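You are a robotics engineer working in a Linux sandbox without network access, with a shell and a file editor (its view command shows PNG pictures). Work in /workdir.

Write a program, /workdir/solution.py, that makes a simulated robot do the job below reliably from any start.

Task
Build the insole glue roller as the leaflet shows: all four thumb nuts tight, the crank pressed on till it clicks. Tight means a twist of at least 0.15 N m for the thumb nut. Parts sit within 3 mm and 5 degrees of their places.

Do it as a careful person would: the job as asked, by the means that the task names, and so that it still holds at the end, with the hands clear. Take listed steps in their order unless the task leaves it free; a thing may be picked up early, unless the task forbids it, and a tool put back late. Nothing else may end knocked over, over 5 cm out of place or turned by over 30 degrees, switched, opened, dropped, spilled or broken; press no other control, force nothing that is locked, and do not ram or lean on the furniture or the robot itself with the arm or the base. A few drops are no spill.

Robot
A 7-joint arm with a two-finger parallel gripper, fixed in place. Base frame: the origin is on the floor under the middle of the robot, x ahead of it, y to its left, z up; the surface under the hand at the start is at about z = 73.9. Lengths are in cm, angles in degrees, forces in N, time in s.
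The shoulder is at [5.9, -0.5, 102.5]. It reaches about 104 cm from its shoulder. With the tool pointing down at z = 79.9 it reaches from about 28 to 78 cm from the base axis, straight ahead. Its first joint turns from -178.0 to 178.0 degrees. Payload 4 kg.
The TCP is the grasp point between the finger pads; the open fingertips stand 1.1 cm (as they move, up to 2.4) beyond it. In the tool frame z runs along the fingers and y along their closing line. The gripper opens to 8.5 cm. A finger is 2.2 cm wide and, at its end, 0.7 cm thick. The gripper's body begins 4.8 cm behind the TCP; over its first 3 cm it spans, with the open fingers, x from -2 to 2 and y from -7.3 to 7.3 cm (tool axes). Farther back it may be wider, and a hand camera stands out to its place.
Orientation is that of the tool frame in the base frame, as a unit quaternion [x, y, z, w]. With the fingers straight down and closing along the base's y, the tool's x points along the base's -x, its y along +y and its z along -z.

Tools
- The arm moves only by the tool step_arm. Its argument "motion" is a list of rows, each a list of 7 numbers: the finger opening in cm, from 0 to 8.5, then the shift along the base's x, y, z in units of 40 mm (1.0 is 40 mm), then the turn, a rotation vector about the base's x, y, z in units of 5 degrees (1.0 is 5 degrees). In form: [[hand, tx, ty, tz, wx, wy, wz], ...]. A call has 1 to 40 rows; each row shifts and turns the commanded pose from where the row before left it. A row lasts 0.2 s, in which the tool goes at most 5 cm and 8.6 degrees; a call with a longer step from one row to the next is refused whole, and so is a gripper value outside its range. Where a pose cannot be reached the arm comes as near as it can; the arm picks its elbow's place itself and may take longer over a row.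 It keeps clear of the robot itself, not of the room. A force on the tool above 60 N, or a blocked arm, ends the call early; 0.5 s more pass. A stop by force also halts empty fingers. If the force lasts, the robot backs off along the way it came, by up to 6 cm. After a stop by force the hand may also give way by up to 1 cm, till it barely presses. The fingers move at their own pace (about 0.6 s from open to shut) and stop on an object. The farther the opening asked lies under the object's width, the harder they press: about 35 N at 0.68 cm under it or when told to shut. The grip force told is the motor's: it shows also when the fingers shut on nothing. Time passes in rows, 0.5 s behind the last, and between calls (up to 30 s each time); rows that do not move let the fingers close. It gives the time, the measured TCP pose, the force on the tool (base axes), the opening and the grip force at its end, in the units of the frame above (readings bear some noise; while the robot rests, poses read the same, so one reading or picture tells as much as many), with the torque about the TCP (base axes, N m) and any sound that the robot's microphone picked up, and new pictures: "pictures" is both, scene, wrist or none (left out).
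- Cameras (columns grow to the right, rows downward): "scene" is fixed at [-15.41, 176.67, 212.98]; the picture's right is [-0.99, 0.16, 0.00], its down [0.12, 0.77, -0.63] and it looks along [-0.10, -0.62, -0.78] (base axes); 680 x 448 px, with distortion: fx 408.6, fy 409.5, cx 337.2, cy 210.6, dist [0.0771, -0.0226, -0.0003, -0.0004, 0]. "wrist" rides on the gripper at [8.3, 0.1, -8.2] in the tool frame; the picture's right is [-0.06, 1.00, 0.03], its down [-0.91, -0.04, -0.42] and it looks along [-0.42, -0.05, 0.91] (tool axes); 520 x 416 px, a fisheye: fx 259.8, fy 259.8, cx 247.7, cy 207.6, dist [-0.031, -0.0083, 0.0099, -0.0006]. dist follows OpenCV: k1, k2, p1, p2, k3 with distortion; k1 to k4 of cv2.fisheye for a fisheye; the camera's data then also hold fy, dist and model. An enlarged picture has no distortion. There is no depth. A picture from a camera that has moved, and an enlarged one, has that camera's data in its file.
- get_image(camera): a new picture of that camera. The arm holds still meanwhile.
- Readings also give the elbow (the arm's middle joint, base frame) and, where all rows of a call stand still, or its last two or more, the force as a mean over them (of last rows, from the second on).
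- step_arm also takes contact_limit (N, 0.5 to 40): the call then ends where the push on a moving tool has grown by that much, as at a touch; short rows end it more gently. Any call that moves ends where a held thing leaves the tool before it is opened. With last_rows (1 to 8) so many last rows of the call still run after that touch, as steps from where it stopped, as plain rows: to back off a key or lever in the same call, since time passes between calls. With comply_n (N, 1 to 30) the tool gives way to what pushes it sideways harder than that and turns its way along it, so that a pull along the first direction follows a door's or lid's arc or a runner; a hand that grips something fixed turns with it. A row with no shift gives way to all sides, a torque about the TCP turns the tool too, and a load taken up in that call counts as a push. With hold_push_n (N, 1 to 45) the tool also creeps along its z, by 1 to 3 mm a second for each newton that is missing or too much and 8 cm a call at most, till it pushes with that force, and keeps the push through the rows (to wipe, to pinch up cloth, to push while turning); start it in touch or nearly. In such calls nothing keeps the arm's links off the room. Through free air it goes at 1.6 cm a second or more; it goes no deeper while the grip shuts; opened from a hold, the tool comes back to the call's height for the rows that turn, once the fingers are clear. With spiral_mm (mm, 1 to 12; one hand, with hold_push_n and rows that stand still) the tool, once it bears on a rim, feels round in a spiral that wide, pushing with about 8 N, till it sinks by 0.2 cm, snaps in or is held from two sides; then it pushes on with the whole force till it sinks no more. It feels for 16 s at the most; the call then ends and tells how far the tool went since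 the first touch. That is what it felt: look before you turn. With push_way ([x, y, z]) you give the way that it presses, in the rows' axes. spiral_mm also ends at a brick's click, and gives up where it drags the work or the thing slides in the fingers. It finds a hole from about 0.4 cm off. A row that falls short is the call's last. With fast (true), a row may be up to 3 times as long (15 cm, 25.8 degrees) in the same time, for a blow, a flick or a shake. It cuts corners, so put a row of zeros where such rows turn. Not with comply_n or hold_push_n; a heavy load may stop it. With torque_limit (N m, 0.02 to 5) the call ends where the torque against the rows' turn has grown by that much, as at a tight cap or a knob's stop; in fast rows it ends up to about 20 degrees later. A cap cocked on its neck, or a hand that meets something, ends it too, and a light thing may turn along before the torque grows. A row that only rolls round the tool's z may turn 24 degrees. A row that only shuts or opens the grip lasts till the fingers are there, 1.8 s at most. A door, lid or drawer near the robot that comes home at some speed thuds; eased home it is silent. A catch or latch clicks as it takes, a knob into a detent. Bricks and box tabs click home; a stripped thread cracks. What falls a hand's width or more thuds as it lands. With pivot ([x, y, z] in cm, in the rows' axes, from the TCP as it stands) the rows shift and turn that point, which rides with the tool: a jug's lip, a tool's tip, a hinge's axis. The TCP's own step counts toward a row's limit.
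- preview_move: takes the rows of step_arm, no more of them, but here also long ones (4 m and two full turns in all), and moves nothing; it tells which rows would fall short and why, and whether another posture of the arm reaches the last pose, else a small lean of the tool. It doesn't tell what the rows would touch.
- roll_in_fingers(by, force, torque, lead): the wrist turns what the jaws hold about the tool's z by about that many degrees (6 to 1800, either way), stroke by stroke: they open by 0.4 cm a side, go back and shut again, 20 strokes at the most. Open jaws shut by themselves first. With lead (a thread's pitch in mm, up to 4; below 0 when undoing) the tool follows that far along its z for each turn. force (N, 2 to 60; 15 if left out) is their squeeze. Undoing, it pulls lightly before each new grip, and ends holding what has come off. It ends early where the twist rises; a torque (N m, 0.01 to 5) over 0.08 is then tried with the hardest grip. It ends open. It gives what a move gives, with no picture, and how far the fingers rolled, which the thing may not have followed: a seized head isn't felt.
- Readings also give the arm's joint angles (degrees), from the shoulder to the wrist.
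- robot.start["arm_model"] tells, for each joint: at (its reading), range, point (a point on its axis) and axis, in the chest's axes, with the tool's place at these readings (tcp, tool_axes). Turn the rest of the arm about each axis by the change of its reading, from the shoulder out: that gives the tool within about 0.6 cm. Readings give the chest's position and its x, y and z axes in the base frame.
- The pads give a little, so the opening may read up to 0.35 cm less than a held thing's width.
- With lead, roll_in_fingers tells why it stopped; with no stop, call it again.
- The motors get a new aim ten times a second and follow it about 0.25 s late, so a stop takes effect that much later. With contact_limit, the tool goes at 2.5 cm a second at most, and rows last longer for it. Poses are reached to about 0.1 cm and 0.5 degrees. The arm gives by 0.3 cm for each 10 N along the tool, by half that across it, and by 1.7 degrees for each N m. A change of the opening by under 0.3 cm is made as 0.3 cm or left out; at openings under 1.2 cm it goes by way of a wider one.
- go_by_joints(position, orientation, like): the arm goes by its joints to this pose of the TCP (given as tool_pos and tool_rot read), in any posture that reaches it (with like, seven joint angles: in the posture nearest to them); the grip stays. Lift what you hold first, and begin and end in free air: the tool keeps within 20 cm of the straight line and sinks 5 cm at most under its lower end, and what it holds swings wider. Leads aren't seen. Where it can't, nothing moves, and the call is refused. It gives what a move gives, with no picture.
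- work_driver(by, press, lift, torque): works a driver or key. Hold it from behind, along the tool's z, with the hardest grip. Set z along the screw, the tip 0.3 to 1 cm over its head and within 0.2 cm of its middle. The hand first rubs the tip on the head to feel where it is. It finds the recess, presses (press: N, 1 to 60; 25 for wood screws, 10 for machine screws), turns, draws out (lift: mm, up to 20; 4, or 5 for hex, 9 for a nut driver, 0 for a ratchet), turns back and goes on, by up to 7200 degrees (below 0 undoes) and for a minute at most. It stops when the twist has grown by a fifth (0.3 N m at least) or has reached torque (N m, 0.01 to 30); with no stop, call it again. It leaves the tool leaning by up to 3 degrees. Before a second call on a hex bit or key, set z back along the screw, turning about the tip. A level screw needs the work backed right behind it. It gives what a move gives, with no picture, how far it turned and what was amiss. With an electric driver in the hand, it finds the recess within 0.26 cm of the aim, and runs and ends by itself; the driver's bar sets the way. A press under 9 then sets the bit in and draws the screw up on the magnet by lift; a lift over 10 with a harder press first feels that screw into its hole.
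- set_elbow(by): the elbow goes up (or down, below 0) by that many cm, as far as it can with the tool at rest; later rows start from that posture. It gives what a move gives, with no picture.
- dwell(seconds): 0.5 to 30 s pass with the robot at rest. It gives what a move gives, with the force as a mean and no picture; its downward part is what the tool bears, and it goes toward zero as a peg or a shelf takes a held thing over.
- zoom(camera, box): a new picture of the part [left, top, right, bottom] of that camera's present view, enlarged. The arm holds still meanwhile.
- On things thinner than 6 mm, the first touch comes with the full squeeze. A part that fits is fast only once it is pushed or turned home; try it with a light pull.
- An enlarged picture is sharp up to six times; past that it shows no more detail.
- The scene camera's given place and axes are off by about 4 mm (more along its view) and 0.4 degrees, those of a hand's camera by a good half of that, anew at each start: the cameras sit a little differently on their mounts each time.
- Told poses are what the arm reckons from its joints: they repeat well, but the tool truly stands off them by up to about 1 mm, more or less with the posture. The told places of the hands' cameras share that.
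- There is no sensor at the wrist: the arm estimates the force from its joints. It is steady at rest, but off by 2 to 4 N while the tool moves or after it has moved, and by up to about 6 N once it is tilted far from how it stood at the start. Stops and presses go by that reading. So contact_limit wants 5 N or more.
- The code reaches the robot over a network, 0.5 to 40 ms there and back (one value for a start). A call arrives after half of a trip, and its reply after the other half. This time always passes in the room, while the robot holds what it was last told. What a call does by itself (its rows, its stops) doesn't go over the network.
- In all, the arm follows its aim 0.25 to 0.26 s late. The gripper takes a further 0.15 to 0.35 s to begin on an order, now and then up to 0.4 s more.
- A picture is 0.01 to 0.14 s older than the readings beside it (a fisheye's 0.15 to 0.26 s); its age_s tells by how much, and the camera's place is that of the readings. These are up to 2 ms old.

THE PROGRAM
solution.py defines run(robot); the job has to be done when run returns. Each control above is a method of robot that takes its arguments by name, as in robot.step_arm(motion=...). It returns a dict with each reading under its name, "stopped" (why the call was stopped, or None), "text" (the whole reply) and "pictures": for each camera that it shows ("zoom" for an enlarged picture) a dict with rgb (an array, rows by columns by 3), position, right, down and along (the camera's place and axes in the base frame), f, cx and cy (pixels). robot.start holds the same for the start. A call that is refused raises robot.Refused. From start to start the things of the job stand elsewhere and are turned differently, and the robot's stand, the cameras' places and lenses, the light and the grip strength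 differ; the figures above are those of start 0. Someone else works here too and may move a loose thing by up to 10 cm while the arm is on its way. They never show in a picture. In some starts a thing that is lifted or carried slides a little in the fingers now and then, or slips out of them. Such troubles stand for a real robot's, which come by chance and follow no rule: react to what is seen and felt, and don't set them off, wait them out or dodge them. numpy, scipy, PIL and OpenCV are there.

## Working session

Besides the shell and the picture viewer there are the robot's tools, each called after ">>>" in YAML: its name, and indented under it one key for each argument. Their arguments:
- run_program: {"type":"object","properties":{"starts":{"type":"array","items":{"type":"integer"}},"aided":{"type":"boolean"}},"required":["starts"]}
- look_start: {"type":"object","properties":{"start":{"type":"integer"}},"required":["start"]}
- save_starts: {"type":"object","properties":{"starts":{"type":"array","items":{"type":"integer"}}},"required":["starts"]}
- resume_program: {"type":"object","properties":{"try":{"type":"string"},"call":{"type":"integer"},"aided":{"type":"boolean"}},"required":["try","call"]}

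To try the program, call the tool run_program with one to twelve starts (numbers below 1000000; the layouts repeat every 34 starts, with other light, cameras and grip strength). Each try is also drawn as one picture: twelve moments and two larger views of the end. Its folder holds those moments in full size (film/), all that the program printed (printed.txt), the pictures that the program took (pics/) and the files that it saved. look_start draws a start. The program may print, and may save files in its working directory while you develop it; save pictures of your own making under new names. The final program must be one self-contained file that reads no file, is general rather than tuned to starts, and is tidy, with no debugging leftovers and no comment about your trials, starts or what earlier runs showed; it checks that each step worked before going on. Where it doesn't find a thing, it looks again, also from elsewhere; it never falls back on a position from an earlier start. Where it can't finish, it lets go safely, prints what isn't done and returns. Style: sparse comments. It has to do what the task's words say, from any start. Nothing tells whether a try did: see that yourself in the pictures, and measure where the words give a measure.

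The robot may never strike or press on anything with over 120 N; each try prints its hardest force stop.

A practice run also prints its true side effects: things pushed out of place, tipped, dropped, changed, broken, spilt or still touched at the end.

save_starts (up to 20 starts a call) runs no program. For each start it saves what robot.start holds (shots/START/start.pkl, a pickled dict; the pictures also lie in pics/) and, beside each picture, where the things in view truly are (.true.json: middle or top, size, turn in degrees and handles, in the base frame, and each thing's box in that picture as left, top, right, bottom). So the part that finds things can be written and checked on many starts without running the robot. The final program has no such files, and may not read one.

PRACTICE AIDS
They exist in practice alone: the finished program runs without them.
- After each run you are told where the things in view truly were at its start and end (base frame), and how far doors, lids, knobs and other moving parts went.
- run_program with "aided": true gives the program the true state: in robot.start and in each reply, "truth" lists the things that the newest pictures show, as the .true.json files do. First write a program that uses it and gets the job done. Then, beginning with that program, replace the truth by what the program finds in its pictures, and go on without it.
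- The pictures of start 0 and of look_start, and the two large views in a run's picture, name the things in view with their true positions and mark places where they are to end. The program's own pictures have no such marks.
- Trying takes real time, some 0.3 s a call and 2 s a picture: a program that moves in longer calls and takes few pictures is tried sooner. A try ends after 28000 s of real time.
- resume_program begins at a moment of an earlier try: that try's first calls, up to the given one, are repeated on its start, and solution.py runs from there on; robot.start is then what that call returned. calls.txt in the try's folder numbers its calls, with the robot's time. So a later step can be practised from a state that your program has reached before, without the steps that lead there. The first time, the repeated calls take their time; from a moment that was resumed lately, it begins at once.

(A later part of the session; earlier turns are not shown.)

```bash
cd /workdir && cat src/30_vision.py src/40_scan.py src/45_bench.py
```

```text
# ---------------------------------------------------------------- pictures

def grown(mask, by):
    return cv2.dilate(mask.astype(np.uint8), cv2.getStructuringElement(cv2.MORPH_ELLIPSE, (2 * by + 1,) * 2)) > 0


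class Picture:
    """An image with its camera's pose (x right, y down, z along the view) and what blocks the view."""

    def __init__(self, rgb, pose, f, centre, fisheye=None, blockers=()):
        self.rgb, self.pose, self.f, self.centre = rgb, pose, f, np.array(centre, float)
        self.fisheye, self.blockers = fisheye, list(blockers)
        self.size = np.array(rgb.shape[1::-1])

    @property
    def eye(self):
        return self.pose[:3, 3]

    def project(self, points):
        local = (points - self.eye) @ self.pose[:3, :3]
        if self.fisheye is None:
            return self.centre + self.f * local[..., :2] / np.maximum(local[..., 2:], 1e-3)
        off = np.hypot(local[..., :1], local[..., 1:2]) + 1e-9
        theta = np.arctan2(off, local[..., 2:])
        bent = theta * np.polyval([*self.fisheye[::-1], 1], np.minimum(theta, 1.3) ** 2)
        return self.centre + self.f * bent * local[..., :2] / off

    def on_level(self, pixels, z):
        rays = np.c_[(pixels - self.centre) / self.f, np.ones(len(pixels))] @ self.pose[:3, :3].T
        return self.eye + rays * (z - self.eye[2]) / np.minimum(rays[:, 2:], -0.3)

    def lookup(self, image, pixels):
        at = np.clip(np.rint(pixels), 0, self.size - 1).astype(int)
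        return image[at[..., 1], at[..., 0]]

    def shows(self, points, others=()):
        pixels = self.project(points)
        seen = ((pixels > 3) & (pixels < self.size - 4)).all(1)
        for shape, pose in [*self.blockers, *others]:
            back = inv(pose)
            seen[seen] = ~shape.hides(apply(back, points[seen]), apply(back, self.eye), 0.08)
        return seen

    def edges_of(self, shape, pose, others=()):
        """Visible edge points, their directions, and the directions across them as seen."""
        points, directions = shape.edges(apply(inv(pose), self.eye))
        points, directions = apply(pose, points), directions @ pose[:3, :3].T
        seen = self.shows(points, others)
        points, directions = points[seen], directions[seen]
        return points, directions, unit(np.cross(directions, points - self.eye))

    def silhouette(self, shape, pose):
        mask = np.zeros(self.rgb.shape[:2], np.uint8)
        for corners in shape.corners:
            points = apply(pose, corners)
            if ((points - self.eye) @ self.pose[:3, 2]).min() < 1:
                points = np.vstack([points + t * (corner - points) for corner in points[:8] for t in spaced(0, 1, 0.05)])
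                points = points[(points - self.eye) @ self.pose[:3, 2] > 1]
            if len(points):
                cv2.fillConvexPoly(mask, cv2.convexHull(np.rint(self.project(points)).astype(np.int32)), 1)
        return mask > 0

    def pixel_size(self, point):
        return max((point - self.eye) @ self.pose[:3, 2], 0.7 * norm(point - self.eye)) / self.f

    @cached_property
    def smooth(self):
        return cv2.GaussianBlur(self.rgb.astype(np.float32), (0, 0), 1.0)

    @cached_property
    def unblocked(self):
        mask = cv2.rectangle(np.ones(self.rgb.shape[:2], np.uint8), (0, 0), tuple(self.size - 1), 0, 5) > 0
        for body in self.blockers:
            mask &= ~grown(self.silhouette(*body), int(self.f / 70))
        return mask

    def colours(self, ground=NO_POINTS):
        """Masks of the table and of the parts' colours, judged against the table's own colour at the ground points."""
        level = np.log(cv2.GaussianBlur(self.smooth, (0, 0), 1.0) + 10)
        slope = np.hypot(cv2.Sobel(level, cv2.CV_32F, 1, 0), cv2.Sobel(level, cv2.CV_32F, 0, 1)).max(2) / 8
        even = ~grown(slope > max(0.012, 3 * np.percentile(slope, 30)), 2)
        labels = cv2.connectedComponents(even.astype(np.uint8), connectivity=4)[1]
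        samples = self.project(ground[self.shows(ground)])
        if len(samples) < 30:
            widest = np.bincount(labels[even], np.exp(3 * level.mean(2))[even], 1).argmax()
            samples = np.argwhere(labels == widest)[:, ::-1]
        level = level - np.median(self.lookup(level, samples), 0)
        red, blue, light = level[..., 0] - level[..., 1], level[..., 2] - level[..., 1], level.mean(2)
        plain = (np.abs(blue - red) < 0.09) & (np.abs(light + 0.2) < 0.45)
        bare = grown(np.isin(labels, self.lookup(labels, samples)) & even, 4) & plain
        grey = (np.abs(red + 0.04) < 0.15) & (np.abs(blue - 0.12) < 0.19) & ~bare
        return {"bare": bare, "plain": plain, "any": ~bare, "grey": grey,
                "steel": grey & (light > -0.5), "dark": grey & (light < -0.25), "black": grey & (light < -0.5),
                "green": (red < -0.14) & (blue < -0.7 * red),
                "blue": (blue > 0.2) & (blue - red > 0.36),
                "red": red + 0.3 * np.minimum(blue, 0) > 0.24,
                "brass": (blue < -0.15) & (red + 0.5 * blue < 0.2)}

    @cached_property
    def edge_distances(self):
        """For eight directions, each pixel's distance to the nearest edge that runs that way."""
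        level = np.log(self.smooth + 30) * 1000
        gx, gy = cv2.Sobel(level, cv2.CV_32F, 1, 0), cv2.Sobel(level, cv2.CV_32F, 0, 1)
        strongest = (gx * gx + gy * gy).argmax(2)[..., None]
        gx, gy = (np.take_along_axis(g, strongest, 2)[..., 0] for g in (gx, gy))
        floor = max(45.0, 2.6 * float(np.median(np.hypot(gx, gy))))
        edge = cv2.Canny(gx.astype(np.int16), gy.astype(np.int16), floor, 1.8 * floor, L2gradient=True) > 0
        way = (np.arctan2(gy, gx) + np.pi / 2) * 8 / np.pi
        return np.array([cv2.distanceTransform((~edge | (np.abs((way - k + 4) % 8 - 4) > 1.1)).astype(np.uint8),
                                               cv2.DIST_L2, 3) for k in range(8)])

    def agreement(self, points, directions, tolerance, offsets=((0, 0, 0),)):
        """How well edge points lie on the picture's edges, from 0 to 1, for each offset."""
        if len(points) < 12:
            return np.zeros(len(offsets))
        run = self.project(points + 0.05 * directions) - self.project(points)
        way = np.rint(np.arctan2(run[:, 1], run[:, 0]) * 8 / np.pi).astype(int) % 8
        at = np.clip(np.rint(self.project(points + np.asarray(offsets)[:, None])), 0, self.size - 1).astype(int)
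        tolerance = max(2.5, tolerance / self.pixel_size(points.mean(0)))
        off = np.minimum(self.edge_distances[way, at[..., 1], at[..., 0]] / tolerance, 1)
        return (1 - off ** 2).mean(1)

    def support(self, shape, pose, others=(), tolerance=0.1):
        return float(self.agreement(*self.edges_of(shape, pose, others)[:2], tolerance)[0])

    def search(self, shape, pose, offsets, turns, tolerance, others=()):
        """The best of the given offsets and turns of a pose."""
        points, directions, _ = self.edges_of(shape, pose, others)
        best = (0, pose)
        for vector in turns:
            change = turn(vector, apply(pose, shape.centre))
            scores = self.agreement(apply(change, points), directions @ change[:3, :3].T, tolerance, offsets)
            if scores.max() > best[0]:
                best = (scores.max(), shift(offsets[scores.argmax()]) @ change @ pose)
        return best

    def misfit(self, shape, pose, reach, others=()):
        """Edge points, the directions across them, how far off the seen edges lie, and weights."""
        points, directions, across = self.edges_of(shape, pose, others)
        if not len(points):
            return points, across, np.zeros(0), np.zeros(0)
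        pixel = self.pixel_size(points.mean(0))
        count = int(np.clip(reach / pixel / 0.7, 4, 30))
        step = max(reach / count, 0.7 * pixel)
        ticks = np.arange(-count - 2, count + 3) * step
        at = self.project(points)
        sideways = (self.project(points + 0.01 * across) - at) / 0.01
        lengthways = (self.project(points + 0.01 * directions) - at) / 0.01 * min(1.5 * pixel, 0.08)
        grid = at[:, None] + ticks[:, None] * sideways[:, None]
        profile = sum(cv2.remap(self.smooth, (grid + k * lengthways[:, None]).astype(np.float32), None,
                                cv2.INTER_CUBIC, borderMode=cv2.BORDER_REPLICATE) for k in (-1, 0, 1)) / 3
        slope = norm(profile[:, 2:] - profile[:, :-2], axis=2) * pixel / (2 * step)
        slope /= profile.mean((1, 2))[:, None] + 30
        before, here, after = slope[:, :-2], slope[:, 1:-1], slope[:, 2:]
        strength = here ** 2 / (here ** 2 + 0.025 ** 2) * (here >= before) * (here > after)
        merit = strength * here ** 0.25 * np.exp(-(ticks[2:-2] / ticks[-3]) ** 2)
        pick = np.arange(len(points)), merit.argmax(1)
        fraction = (after - before)[pick] / (2 * np.maximum((2 * here - before - after)[pick], 1e-9))
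        return points, across, ticks[2:-2][pick[1]] + np.clip(fraction, -1, 1) * step, strength[pick]


ON_TABLE = (5, 5, 0, 0, 0, 60)


def robust_step(rows, errors, weights, scale, slack, moved=0):
    """Least squares that ignores outliers; slack is how far each unknown is expected to be off."""
    slack = np.maximum(slack, 1e-6)
    step = np.zeros(rows.shape[1])
    for width in (2 * scale, scale, scale):
        w = weights / (1 + ((errors - rows @ step) / width) ** 2) ** 2 / 0.06 ** 2
        step = np.linalg.solve(rows.T @ (rows * w[:, None]) + np.diag(slack ** -2.0),
                               rows.T @ (w * errors) - moved / slack ** 2)
    return step


def motion_rows(points, across, centre, axes):
    return np.c_[across @ axes, np.radians(np.cross(points - centre, across)) @ axes]


def fit(pictures, shape, pose, slack=ON_TABLE, axes=np.eye(3), reaches=(0.3, 0.15, 0.08, 0.08), others=()):
    """Moves a pose, within slack along and about the axes, till the shape's edges match the pictures."""
    moved = np.zeros(6)
    for reach in reaches:
        points, across, errors, weights = map(np.concatenate,
                                              zip(*(p.misfit(shape, pose, reach, others) for p in pictures)))
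        if len(points) < 12:
            break
        centre = apply(pose, shape.centre)
        scale = max(reach / 2, pictures[0].pixel_size(centre))
        step = robust_step(motion_rows(points, across, centre, axes), errors, weights, scale, slack, moved)
        pose = shift(axes @ step[:3]) @ turn(axes @ step[3:], centre) @ pose
        moved += step
    return pose


def calibrate(pictures, pose):
    """Finds the base's pose and how the camera truly sits on the hand from views all round the base."""
    told, change, moved = [picture.pose for picture in pictures], np.eye(4), np.zeros(10)
    for reach in (0.9, 0.7, 0.5, 0.35, 0.25, 0.15, 0.1, 0.08, 0.08):
        found = []
        for picture in pictures:
            points, across, errors, weights = picture.misfit(BASE, pose, reach)
            found.append((np.c_[-motion_rows(points, across, picture.eye, picture.pose[:3, :3]),
                                motion_rows(points, across, pose[:3, 3], np.eye(3))[:, [0, 1, 2, 5]]], errors, weights))
        step = robust_step(*map(np.concatenate, zip(*found)), reach / 2,
                           (0.3, 0.3, 0.01, 0.3, 0.3, 0.3, 1, 1, 1, 3), moved)
        moved += step
        change = change @ shift(step[:3]) @ turn(step[3:6])
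        pose = shift(step[6:9]) @ turn(step[9] * Z, pose[:3, 3]) @ pose
        for picture, camera in zip(pictures, told):
            picture.pose = camera @ change
    return change, pose


def lattice(step, *spans):
    """All sums of multiples of the span vectors' directions, within their lengths."""
    ticks = [np.outer(np.arange(-int(norm(s) / step), int(norm(s) / step) + 1) * step, unit(s)) for s in spans]
    points = np.zeros((1, 3))
    for tick in ticks:
        points = (points[:, None] + tick).reshape(-1, 3)
    return points[np.argsort(norm(points, axis=1), kind="stable")]


# ---------------------------------------------------------------- finding things

SURE = 0.52


@dataclass(eq=False)
class Thing:
    kind: Kind
    pose: np.ndarray
    score: float = 1.0

    @property
    def centre(self):
        return apply(self.pose, self.kind.shape.centre)

    @property
    def hull(self):
        return apply(self.pose, self.kind.shape.hull)

    @property
    def bodies(self):
        hung = self.kind is crank and self.pose[2, 2] > 0.999
        return [(self.kind.shape, self.pose)] + [(STAND, self.pose @ STAND_UNDER_CRANK)] * int(hung)


def refine(picture, kind, pose, others=()):
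    slack = (5, 5, 0, 0, 0, 0 if kind.round_in(pose) else 60)
    pose = fit([picture], kind.shape, pose, slack, reaches=(0.45, 0.25, 0.12, 0.08), others=others)
    if kind is ribbed_roller:
        here, there = (picture.support(LONG_SHAFT, end) if picture.shows(apply(end, LONG_SHAFT.hull)).all() else 0.4
                       for end in (pose, pose @ turn(180 * Z)))
        return pose @ turn(180 * Z) if there > here + 0.15 else pose
    return pose


class Patch:
    """A part of a picture that is yet to be explained by things on the table."""

    def __init__(self, picture, table, known, ground=NO_POINTS):
        self.picture, self.table, self.colours = picture, table, picture.colours(ground)
        seen = np.vstack([np.argwhere(self.colours["bare"])[:, ::-1],
                          picture.project(ground[(ground - picture.eye) @ picture.pose[:3, 2] > 10])])
        hull = cv2.convexHull(seen.astype(np.int32))
        on_table = cv2.fillConvexPoly(np.zeros(picture.rgb.shape[:2], np.uint8), hull, 1)
        self.view, self.others = grown(on_table, 4) & picture.unblocked, []
        self.rule_out(known)

    def outline(self, bodies):
        """What the bodies cover; the rollers may still lie in front of the cradle."""
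        masks = [self.picture.silhouette(shape, pose) & ~(self.colours["grey"] & (shape is CRADLE))
                 for shape, pose in bodies]
        return np.any(masks + [np.zeros_like(self.view)], 0)

    def rule_out(self, bodies):
        self.view = self.view & ~grown(self.outline(bodies), 3)
        self.others = self.others + bodies

    def likeness(self, kind, pose):
        """From 0 to 1: the part's edges are there, its colour fills it and the table surrounds it."""
        inside, colour = self.picture.silhouette(kind.shape, pose), self.colours[kind.colour]
        whole = inside | self.outline(Thing(kind, pose).bodies)
        border = int(0.25 / self.picture.pixel_size(pose[:3, 3])) + 2
        around = grown(whole, 2 * border) & ~grown(whole, border) & self.view
        if (inside & self.view).sum() <= 0.25 * inside.sum() or not around.any():
            return 0.0
        filled = min(1, colour[inside & self.view].mean() / 0.7)
        alone = 1 if kind.rolls else min(1, 0.55 + 0.75 * self.colours["plain"][around].mean())
        return self.picture.support(kind.shape, pose, self.others, 0.12 + kind.shape.radius / 60) * filled * alone

    def match(self, kind, rest, blob):
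        """The thing, turned and shifted from rest, that explains a blob of its colour best."""
        picture, shape, step = self.picture, kind.shape, np.clip(kind.shape.radius / 16, 0.2, 0.6)
        rest = shift(self.table * Z - apply(rest, shape.centre) * (X + Y)) @ rest
        places = picture.on_level(np.argwhere(blob)[:, ::-1], apply(rest, shape.centre)[2]) * (X + Y)
        places = np.unique(np.rint(places[::3] / step), axis=0) * step
        weight = (grown(blob, 2) * 1.0 + blob + ~self.view * 1.3).clip(0, 2) / 2
        poses = [turn(yaw * Z) @ rest
                 for yaw in np.arange(0, 360 / kind.spins if abs(rest[2, 2]) > 0.9 else 360, max(4, 30 / shape.radius))]
        fills = np.array([picture.lookup(weight, picture.project(places[:, None] + apply(pose, shape.probes))).mean(1)
                          for pose in poses])
        found = []
        for pose, fill, good in zip(poses, fills, fills > max(0.65, fills.max() - 0.2)):
            if good.any():
                middle = places[fill.argmax()]
                points, directions, _ = picture.edges_of(shape, shift(middle) @ pose, self.others * (kind is cradle))
                few = slice(None, None, len(points) // 150 + 1)
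                scores = picture.agreement(points[few], directions[few], 1.2 * step, places[good] - middle) * fill[good]
                found.append((scores.max(), shift(places[good][scores.argmax()]) @ pose))
        found.sort(key=lambda f: -f[0])
        poses = [refine(picture, kind, pose, self.others) for score, pose in found[:4]
                 if score > max(0.3, 0.8 * found[0][0])]
        return max((Thing(kind, pose, self.likeness(kind, pose)) for pose in poses), key=lambda t: t.score, default=None)

    def matches(self, kind, rests):
        side = np.sort(np.ptp(kind.shape.corners[0], axis=0)) * self.picture.f / (self.picture.eye[2] - self.table)
        mask = cv2.morphologyEx((self.colours[kind.colour] & self.view).astype(np.uint8), cv2.MORPH_OPEN, np.ones((3, 3)))
        _, labels, stats, _ = cv2.connectedComponentsWithStats(grown(mask, 2).astype(np.uint8))
        for label, rest in itertools.product(1 + np.flatnonzero(stats[1:, 4] > 0.25 * side[0] * side[2]), rests):
            thing = self.match(kind, rest, labels == label)
            if thing and thing.score > SURE:
                bulk = self.picture.project(apply(thing.pose, kind.shape.corners[0]))
                if self.picture.lookup(self.picture.unblocked, bulk).mean() > 0.85:
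                    yield thing

    def explain(self, rests):
        """Yields things till none fits any more; of two that overlap, the larger and likelier one wins."""
        for _ in range(3):
            found = [thing for kind in rests for thing in self.matches(kind, rests[kind])]
            taken, accepted = np.zeros_like(self.view), []
            for thing in sorted(found, key=lambda t: -t.score - 0.03 * t.kind.shape.radius * (t.kind is not cradle)):
                outline = self.outline(thing.bodies) & self.view
                if (taken & outline).sum() < 0.1 * outline.sum():
                    accepted.append(thing)
                taken |= outline
            if not accepted:
                return
            self.rule_out([body for thing in accepted for body in thing.bodies])
            yield from accepted


def find_leaflet(picture, middle, facing):
    """Searches round middle for the leaflet: a ruled sheet that leans back, with two dark drawings at its foot."""
    def spots(*spans):
        return np.vstack([spaced((x0, 0, z0), (x1, 0, z1), 0.04) for x0, z0, x1, z1 in spans])

    colours, grid, found = picture.colours(), lattice(1.0, 24 * heading(facing), 24 * heading(facing + 90)), []
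    inked = picture.smooth.mean(2) < 0.68 * cv2.dilate(picture.smooth.mean(2), np.ones((61, 61)))
    signs = [(inked, spots((0.23, 0.055, 0.39, 0.055), (0.22, 0.07, 0.22, 0.17), (0.4, 0.07, 0.4, 0.17),
                           (0.23, 0.17, 0.39, 0.17), (0.01, 0.16, 0.1, 0.08))),
             (colours["bare"], spots((-0.5, -0.05, 0.5, -0.05), (-0.54, 0, -0.54, 0.25), (0.54, 0, 0.54, 0.25)))]
    for width, yaw in itertools.product(range(37, 50, 2), np.arange(facing - 132, facing - 47, 3)):
        shape, pose = leaflet_shape(width), shift(middle) @ turn(yaw * Z) @ turn(-30 * X)
        offsets, scores = grid, np.ones(len(grid))
        for (mask, points), keep in zip(signs, (60, 30)):
            scores = scores * (0.2 + picture.lookup(mask, picture.project(offsets[:, None]
                                                                          + apply(pose, width * points))).mean(1))
            offsets, scores = offsets[np.argsort(-scores)[:keep]], -np.sort(-scores)[:keep]
        scores *= picture.agreement(*picture.edges_of(shape, shift(offsets[0]) @ pose)[:2], 1.1, offsets - offsets[0])
        found.append((scores.max(), shape, shift(offsets[scores.argmax()]) @ pose))
    return max(found, key=lambda f: f[0])


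class Bench:
    """What is known of the table: loose things, the parts built onto the base, and bare ground."""

    def __init__(self, table):
        self.table, self.things, self.built, self.leaflet = table, [], [], []
        self.cells = np.zeros((0, 2))

    def all(self, kind):
        return [thing for thing in self.things if thing.kind is kind]

    @property
    def base(self):
        return self.all(base)[0]

    @property
    def ground(self):
        return np.c_[self.cells, np.full(len(self.cells), self.table)]

    def open_seats(self, kind):
        return [seat for seat in kind.seats if not any(seat is taken for _, taken in self.built)]

    def missing(self, kind):
        return (len(self.open_seats(kind)) if kind.seats else 1) - len(self.all(kind))

    def add(self, thing):
        self.things.append(thing)
        if self.missing(thing.kind) < 0:
            self.things.remove(min(self.all(thing.kind), key=lambda t: t.score))

    def bodies(self, near=0 * Z, within=np.inf, but=None):
        found = []
        for thing in self.things:
            if norm((thing.centre - near)[:2]) < within + thing.kind.shape.radius:
                found += thing.bodies[thing is but:]
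                if thing.kind is base:
                    found += [(kind.shape, thing.pose @ seat) for kind, seat in self.built]
        return found

    def leaflet_points(self):
        """Points all through the tent that the leaflet forms with its back."""
        found = [NO_POINTS]
        for shape, pose in self.leaflet:
            front = apply(pose, shape.centre - 0.6 * Y + lattice(1.5, *np.diag(shape.high - shape.centre + 1.8)[::2]))
            away = np.cross(Z, pose[:3, 0])
            back = front + 2 * np.outer((apply(pose, shape.high) - front) @ away, away)
            found += [sheet - drop * Z for sheet in (front, back) for drop in range(0, 33, 4)]
        points = np.vstack(found)
        return points[points[:, 2] > self.table]

    def obstacles(self, near, but=None):
        points = np.vstack([self.leaflet_points()] + [apply(pose, shape.skin) for shape, pose in self.bodies(but=but)])
        return points[norm((points - near)[:, :2], axis=1) < 14 + 3 * (points[:, 2] - self.table)]

    def strangers(self, picture):
        """Notes the bare table in a wide picture and returns the outlines of what else lies there unexplained."""
        patch = Patch(picture, self.table, self.bodies(picture.eye, 45) + self.leaflet, self.ground)
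        bare, per_cm = patch.colours["bare"], picture.f / (picture.eye[2] - self.table)
        cells = picture.on_level(np.argwhere(~grown(~bare, int(per_cm)) & patch.view)[::3, ::-1], self.table)[:, :2]
        self.cells = np.unique(np.vstack([self.cells, np.rint(cells[norm(cells - picture.eye[:2], axis=1) < 40])]), axis=0)
        cores = ~grown(bare | ~patch.view, int(0.4 * per_cm))
        striking = ~grown(patch.colours["plain"], 2)
        count, labels = cv2.connectedComponents(cores.astype(np.uint8))
        sizes = np.bincount(labels.ravel(), (0.02 + striking).ravel()) / per_cm ** 2
        outlines = [picture.on_level(np.argwhere(labels == k)[:, ::-1], self.table)
                    for k in np.argsort(-sizes) if k and sizes[k] > 0.7]
        return [outline for outline in outlines if angle(outline.mean(0) - picture.eye, -Z) < 42]

    def identify(self, picture, near, fallen):
        rests = {kind: [shift(kind.stored_at * Z)] for kind in KINDS if self.open_seats(kind) or self.missing(kind)}
        for kind in fallen:
            rests[kind] += kind.rests[not kind.stored_at:]
        for thing in Patch(picture, self.table, self.bodies(near, 22) + self.leaflet, self.ground).explain(rests):
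            self.add(thing)
```

```bash
cd /workdir && cat src/50_arm.py src/55_plan.py
```

```text
# ---------------------------------------------------------------- the arm

class Trouble(Exception):
    """A step did not work out."""


def lean_and_yaw(pose):
    lean = unit(np.cross(-Z, pose[:3, 2])) * angle(-Z, pose[:3, 2])
    return lean, bearing((turn(-lean) @ pose)[:3, 0])


def eased(steps):
    """Fractions of a move that starts and ends softly and goes no faster than in so many steps."""
    count = int(np.ceil(steps)) + 2
    pace = np.minimum(np.minimum(np.arange(1, count + 1), np.arange(count, 0, -1)), 3)
    return np.cumsum(pace) / pace.sum()


def between(start, goal, fractions):
    way, spin = goal[:3, 3] - start[:3, 3], turn_between(start, goal)
    return [shift(t * way) @ turn(t * spin, start[:3, 3]) @ start for t in fractions]


def line(start, goal, pace):
    """A straight path at up to pace cm a row."""
    steps = max(norm(goal[:3, 3] - start[:3, 3]) / pace, norm(turn_between(start, goal)) / 8)
    return between(start, goal, eased(steps)) if steps > 1e-3 else [goal]


def camera_pose(data):
    pose = shift(data["position"])
    pose[:3, :3] = Rotation.from_matrix(np.c_[data["right"], data["down"], data["along"]]).as_matrix()
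    return pose


class Arm:
    """Moves the hand to absolute poses and takes pictures with its camera."""

    def __init__(self, robot):
        self.robot, self.reading = robot, robot.start
        self.aim = self.pose
        self.grip = min(OPEN, self.opening)
        self.lens = robot.start["pictures"]["wrist"]
        self.told_mount = inv(self.pose) @ camera_pose(self.lens)
        self.mount = self.told_mount
        model = robot.start["arm_model"]
        joints = np.array(model["point"])
        self.shoulder = robot.start["chest position"] + np.r_[joints[0, :2], joints[1, 2]]
        self.upper, self.fore, self.hand = norm(np.diff([*joints[1::2], model["tcp"]], axis=0), axis=1)

    @property
    def pose(self):
        pose = shift(self.reading["tool_pos"])
        pose[:3, :3] = Rotation.from_quat(self.reading["tool_rot"]).as_matrix()
        return pose

    @property
    def opening(self):
        return self.reading["opening"]

    @property
    def force(self):
        return np.array(self.reading["force"])

    def call(self, control, **arguments):
        reply = getattr(self.robot, control)(**arguments)
        if "tool_pos" in reply:
            self.reading = reply
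        return reply

    def azimuth(self, point):
        return bearing(point - self.shoulder)

    def wrist(self, pose):
        return apply(pose, -self.hand * Z)

    def reaches(self, pose, spare=0.8):
        out = self.wrist(pose) - self.shoulder
        span = norm(out)
        if not 26 < span < self.upper + self.fore - spare or norm(out[:2]) < 20:
            return False
        bend = np.degrees(np.arccos(min(1, (span ** 2 + self.fore ** 2 - self.upper ** 2) / (2 * span * self.fore))))
        return angle(out, pose[:3, 2]) - 0.7 * bend < 113

    def leaned(self, pose):
        """The pose, leaned about the TCP as far as it takes to bring the wrist in reach."""
        for _ in range(80):
            out = self.wrist(pose) - self.shoulder
            if norm(out) < self.upper + self.fore - 0.5:
                break
            pose = turn(0.5 * unit(np.cross(pose[:3, 2], out)), pose[:3, 3]) @ pose
        return pose

    def twist(self, pose):
        """About how far the last joint stands from the middle of its range in this pose."""
        here = self.reading["joint angles"][6] - lean_and_yaw(self.aim)[1] + self.azimuth(self.wrist(self.aim))
        return wrap(here + lean_and_yaw(pose)[1] - self.azimuth(self.wrist(pose)))

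    def rows(self, poses):
        return [np.r_[self.grip, (b[:3, 3] - a[:3, 3]) / 4, turn_between(a, b) / 5].tolist()
                for a, b in zip(poses, poses[1:])]

    def can_follow(self, poses):
        few = [self.leaned(pose) for pose in poses[::-1][::len(poses) // 40 + 1][::-1]]
        return "every row is in reach" in self.call("preview_move", motion=self.rows([self.aim] + few))["text"]

    def follow(self, poses, **options):
        """Goes through the poses, one a row. Returns why it stopped early, or None."""
        steps = [self.aim]
        for pose in map(self.leaned, poses):
            count = 1 + int(max(norm(pose[:3, 3] - steps[-1][:3, 3]) / 4.9, norm(turn_between(steps[-1], pose)) / 8.5))
            steps += between(steps[-1], pose, np.arange(1, count + 1) / count)
        for first in range(0, len(steps) - 1, 40):
            aim = steps[first:first + 41][-1]
            reply = self.call("step_arm", motion=self.rows(steps[first:first + 41]), **options)
            short = "out of reach" in reply["text"] or norm(self.pose[:3, 3] - aim[:3, 3]) > 2
            self.aim = self.pose if reply["stopped"] or short else aim
            if reply["stopped"] or short:
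                return reply["stopped"] or "the pose is out of reach"
        return None

    def swing(self, start, goal, laps=0):
        """A path round the robot that turns the hand the way its last joint allows."""
        ends = []
        for pose in start, goal:
            lean, yaw = lean_and_yaw(pose)
            out = pose[:3, 3] - self.shoulder
            ends.append(np.r_[norm(out[:2]), bearing(out), out[2], yaw, apply(turn(-bearing(out) * Z), lean)])
        a, b = ends
        b[3] += 360 * round(laps + (a[3] + self.twist(goal) - self.twist(start) + b[1] - a[1] - b[3]) / 360)
        length = norm([b[0] - a[0], np.radians(b[1] - a[1]) * max(a[0], b[0]), b[2] - a[2]])
        spin = abs(b[3] - a[3]) + norm(b[4:] - a[4:]) + abs(b[1] - a[1]) * np.radians(max(norm(a[4:]), norm(b[4:])))
        states = [a + t * (b - a) for t in eased(max(length / 4, spin / 8.3))]
        return [shift(self.shoulder + s[0] * heading(s[1]) + s[2] * Z) @ turn(apply(turn(s[1] * Z), s[4:]))
                @ turn(s[3] * Z) @ DOWN for s in states]

    def go(self, poses, **options):
        stop = self.follow(poses, **options)
        if stop:
            raise Trouble(stop)

    def move(self, goal, pace=3.0, rest=0):
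        self.go(line(self.aim, goal, pace) + [goal] * rest)

    def feel(self, path, limit=8):
        """Follows a straight path till it meets something. The force reading drifts, so an early stop is tried again."""
        def left(pose):
            return norm(path[-1][:3, 3] - pose[:3, 3])

        stopped_at = np.inf
        while self.follow(path, contact_limit=limit):
            if left(self.pose) < 0.55 or left(self.pose) > stopped_at - 0.3:
                return True
            stopped_at = left(self.pose)
            onward = [pose for pose in path if left(pose) < stopped_at - 0.5]
            path = line(self.aim, onward[0], 0.16) + onward[1:]
        return False

    def lower(self, goal, slow=0.5, beyond=0.0, limit=8):
        """Goes down to goal, or a little beyond, the last part slowly. Tells whether it has met something."""
        near = shift(min(slow, self.aim[2, 3] - goal[2, 3]) * Z) @ goal
        return self.feel(line(self.aim, near, 0.5) + line(near, shift(-beyond * Z) @ goal, 0.16), limit)

    def touch_height(self):
        """After a stop by contact the hand rests this little above what it has met."""
        return self.call("dwell", seconds=0.5)["tool_pos"][2] - 0.1

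    def settle(self):
        """In free air, takes out what is left between the aim and the pose reached."""
        goal = self.aim
        if norm(goal[:3, 3] - self.pose[:3, 3]) > 0.04 or norm(turn_between(self.pose, goal)) > 0.25:
            self.aim = self.pose
            self.go([goal] * 3)

    def set_grip(self, opening, rows=3):
        self.grip = float(np.clip(opening, 0, OPEN))
        self.follow([self.aim] * rows)

    def picture(self, data):
        tool = camera_pose(data) @ inv(self.told_mount)
        return Picture(np.asarray(data["rgb"]), tool @ self.mount, data["f"], (data["cx"], data["cy"]),
                       data.get("dist"), [(gripper_shape(round(self.opening, 1)), tool)])

    def enlarge(self, low, high):
        frame = np.clip([low, high], 0, self.lens["rgb"].shape[1::-1]).astype(int).ravel().tolist()
        return self.picture(self.call("zoom", camera="wrist", box=frame)["pictures"]["zoom"])

    def look(self):
        """A wide picture without distortion."""
        centre = np.array([self.lens["cx"], self.lens["cy"]])
        return self.enlarge(centre - 0.66 * self.lens["f"], centre + 0.66 * self.lens["f"])

    def zoom(self, points, border=12):
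        """An enlarged picture that holds the points, as far as they are in view."""
        view = self.picture(self.lens)
        view.pose = self.pose @ self.mount
        pixels = np.clip(view.project(points), view.centre - 0.7 * view.f, view.centre + 0.7 * view.f)
        middle, half = (pixels.max(0) + pixels.min(0)) / 2, np.maximum(np.ptp(pixels, axis=0) / 2 + border, 44)
        return self.enlarge(middle - half, middle + half)


# ---------------------------------------------------------------- planning

Stop = namedtuple("Stop", "cost tool target gap drop")
Plan = namedtuple("Plan", "cost grip pick place")
NOWHERE = Stop(np.inf, None, None, 0, 0)
TRAVEL = POST_TOP + 1.8


class Planner:
    """Chooses grips with which the hand is in reach and clear both where it takes a part and where it leaves it."""

    def __init__(self, arm, bench):
        self.arm, self.bench, self.failed = arm, bench, []

    def room(self, tool, opening, obstacles):
        """The hand's least clearance when it comes straight down to this pose."""
        hand = hand_shape(round(min(opening, OPEN), 1))
        if apply(tool, hand.hull)[:, 2].min() < self.bench.table + 0.18:
            return -1.0
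        tall = obstacles[obstacles[:, 2] > self.arm.wrist(tool)[2] - 8]
        forearm = spaced(self.arm.wrist(tool), self.arm.shoulder, 5)[:6]
        if len(tall) and norm(tall[:, None] - forearm, axis=2).min() < 7.5:
            return -1.0
        return clearance(obstacles, [(hand, shift(up * Z) @ tool) for up in (0, 1.5, 3.5)], 1.5)

    def postures(self, kind, grip, targets, height):
        """The reachable tool poses on the targets, handiest first; the part must be able to rise to height."""
        found = []
        for target, pose in targets:
            for tool in pose @ np.array(kind.symmetries) @ grip.pose:
                if tool[2, 2] > -0.45 or abs(tool[2, 1]) > 0.55:
                    continue
                up = max(3.0, self.bench.table + height - pose[2, 3] - kind.shape.low[2])
                if self.arm.reaches(tool) and self.arm.reaches(shift(up * Z) @ tool):
                    twist = abs(self.arm.twist(tool))
                    cost = angle(tool[:3, 2], -Z) / 30 + twist / 400 + max(0, twist - 135) / 20
                    cost += 2 * sum(norm((tool - other)[:3] * (1, 1, 1, 0.1)) < 0.6 for other in self.failed)
                    found.append((cost, tool, target))
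        return sorted(found, key=lambda f: f[0])

    def pick(self, kind, grip, obstacles, limit):
        best = NOWHERE
        for cost, tool, thing in self.postures(kind, grip, [(thing, thing.pose) for thing in obstacles], 0):
            for gap, extra in (0.6, 0), (0.3, 0.6):
                if cost + extra < min(best.cost, limit):
                    room = self.room(tool, grip.width + 2 * gap, obstacles[thing])
                    if room > 0.25 and cost + extra + 2 * (1.5 - room) < best.cost:
                        best = Stop(cost + extra + 2 * (1.5 - room), tool, thing, gap, 0)
        return best

    def seat(self, kind, grip, obstacles, limit=np.inf, like=None):
        """Where the hand cannot go all the way, it lets the part slide the last bit."""
        best = NOWHERE
        targets = [(seat, self.bench.base.pose @ seat) for seat in self.bench.open_seats(kind)]
        for cost, tool, seat in self.postures(kind, grip, targets, kind.entry + 0.6):
            if like and (seat is not like.target or abs(tool[:3, 1] @ like.tool[:3, 1] - 1) > 0.02):
                continue
            if kind is nut and angle(tool[:3, 2], -Z) > 3:
                continue
            for drop in (0, 0.3, 0.6, 0.9, 1.2) if kind.slides else (0,):
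                if cost + 2 * drop < min(best.cost, limit):
                    room = self.room(shift(drop * Z) @ tool, grip.width + 0.5, obstacles)
                    if room > (-0.08 if like and drop >= like.drop else 0.08) and cost + 2 * drop + max(0, 1 - room) < best.cost:
                        best = Stop(cost + 2 * drop + max(0, 1 - room), tool, seat, 0.25, drop)
        return best

    def free_spots(self, kind, near):
        """Roomy places on the bare table, within easy reach."""
        ground = self.bench.ground
        spots = ground[(np.abs(norm((ground - self.arm.shoulder)[:, :2], axis=1) - 50) < 14)]
        filled = cKDTree(ground).query_ball_point(spots, kind.shape.radius + 3, return_length=True)
        taken = np.vstack([self.bench.leaflet_points()] + [apply(pose, s.skin) for s, pose in self.bench.bodies()])
        room = cKDTree(taken[:, :2]).query(spots[:, :2])[0] - kind.shape.radius
        merit = np.minimum(room, 7) + 12 * filled / (np.pi * (kind.shape.radius + 3) ** 2) - norm(spots - near, axis=1) / 15
        chosen = []
        for k in np.argsort(-merit):
            if room[k] > 0.5 and len(chosen) < 3 and all(norm(spots[k] - other) > 10 for other in chosen):
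                chosen.append(spots[k])
        return [(spot, self.bench.obstacles(spot)) for spot in chosen]

    def park(self, kind, grip, spots, rest, limit=np.inf):
        best = NOWHERE
        for rank, (spot, obstacles) in enumerate(spots):
            poses = [shift(spot) @ spin @ rest for spin in turns(Z, 12)]
            for cost, tool, pose in self.postures(kind, grip, zip(poses, poses), 0)[:30]:
                if cost + 0.3 * rank < min(best.cost, limit):
                    room = self.room(tool, grip.width + 1, obstacles)
                    if room > 0.5 and cost + 0.3 * rank + 1.5 - room < best.cost:
                        best = Stop(cost + 0.3 * rank + 1.5 - room, tool, pose, 0.5, 0)
        return best

    def transfer(self, kind, place):
        obstacles = {thing: self.bench.obstacles(thing.centre, thing) for thing in self.bench.all(kind)}
        best = Plan(np.inf, None, None, None)
        for grip in sorted(kind.grips, key=lambda g: g.cost):
            if grip.cost > best.cost - 0.3:
                break
            pick = self.pick(kind, grip, obstacles, best.cost - grip.cost)
            if pick is not NOWHERE and kind.fits_hand(grip):
                stop = place(grip, best.cost - grip.cost - pick.cost)
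                if grip.cost + pick.cost + stop.cost < best.cost:
                    best = Plan(grip.cost + pick.cost + stop.cost, grip, pick, stop)
        return best if best.grip else None

    def to_seat(self, kind):
        obstacles = self.bench.obstacles(self.bench.base.centre)
        return self.transfer(kind, lambda grip, limit: self.seat(kind, grip, obstacles, limit))

    def to_table(self, kind):
        """A way to fetch a part nearer or to turn it over, upright if that can be done at once."""
        spots = self.free_spots(kind, self.bench.all(kind)[0].centre)
        for rest in kind.rests:
            plan = self.transfer(kind, lambda grip, limit: self.park(kind, grip, spots, rest, limit))
            if plan:
                return plan
        return None
```

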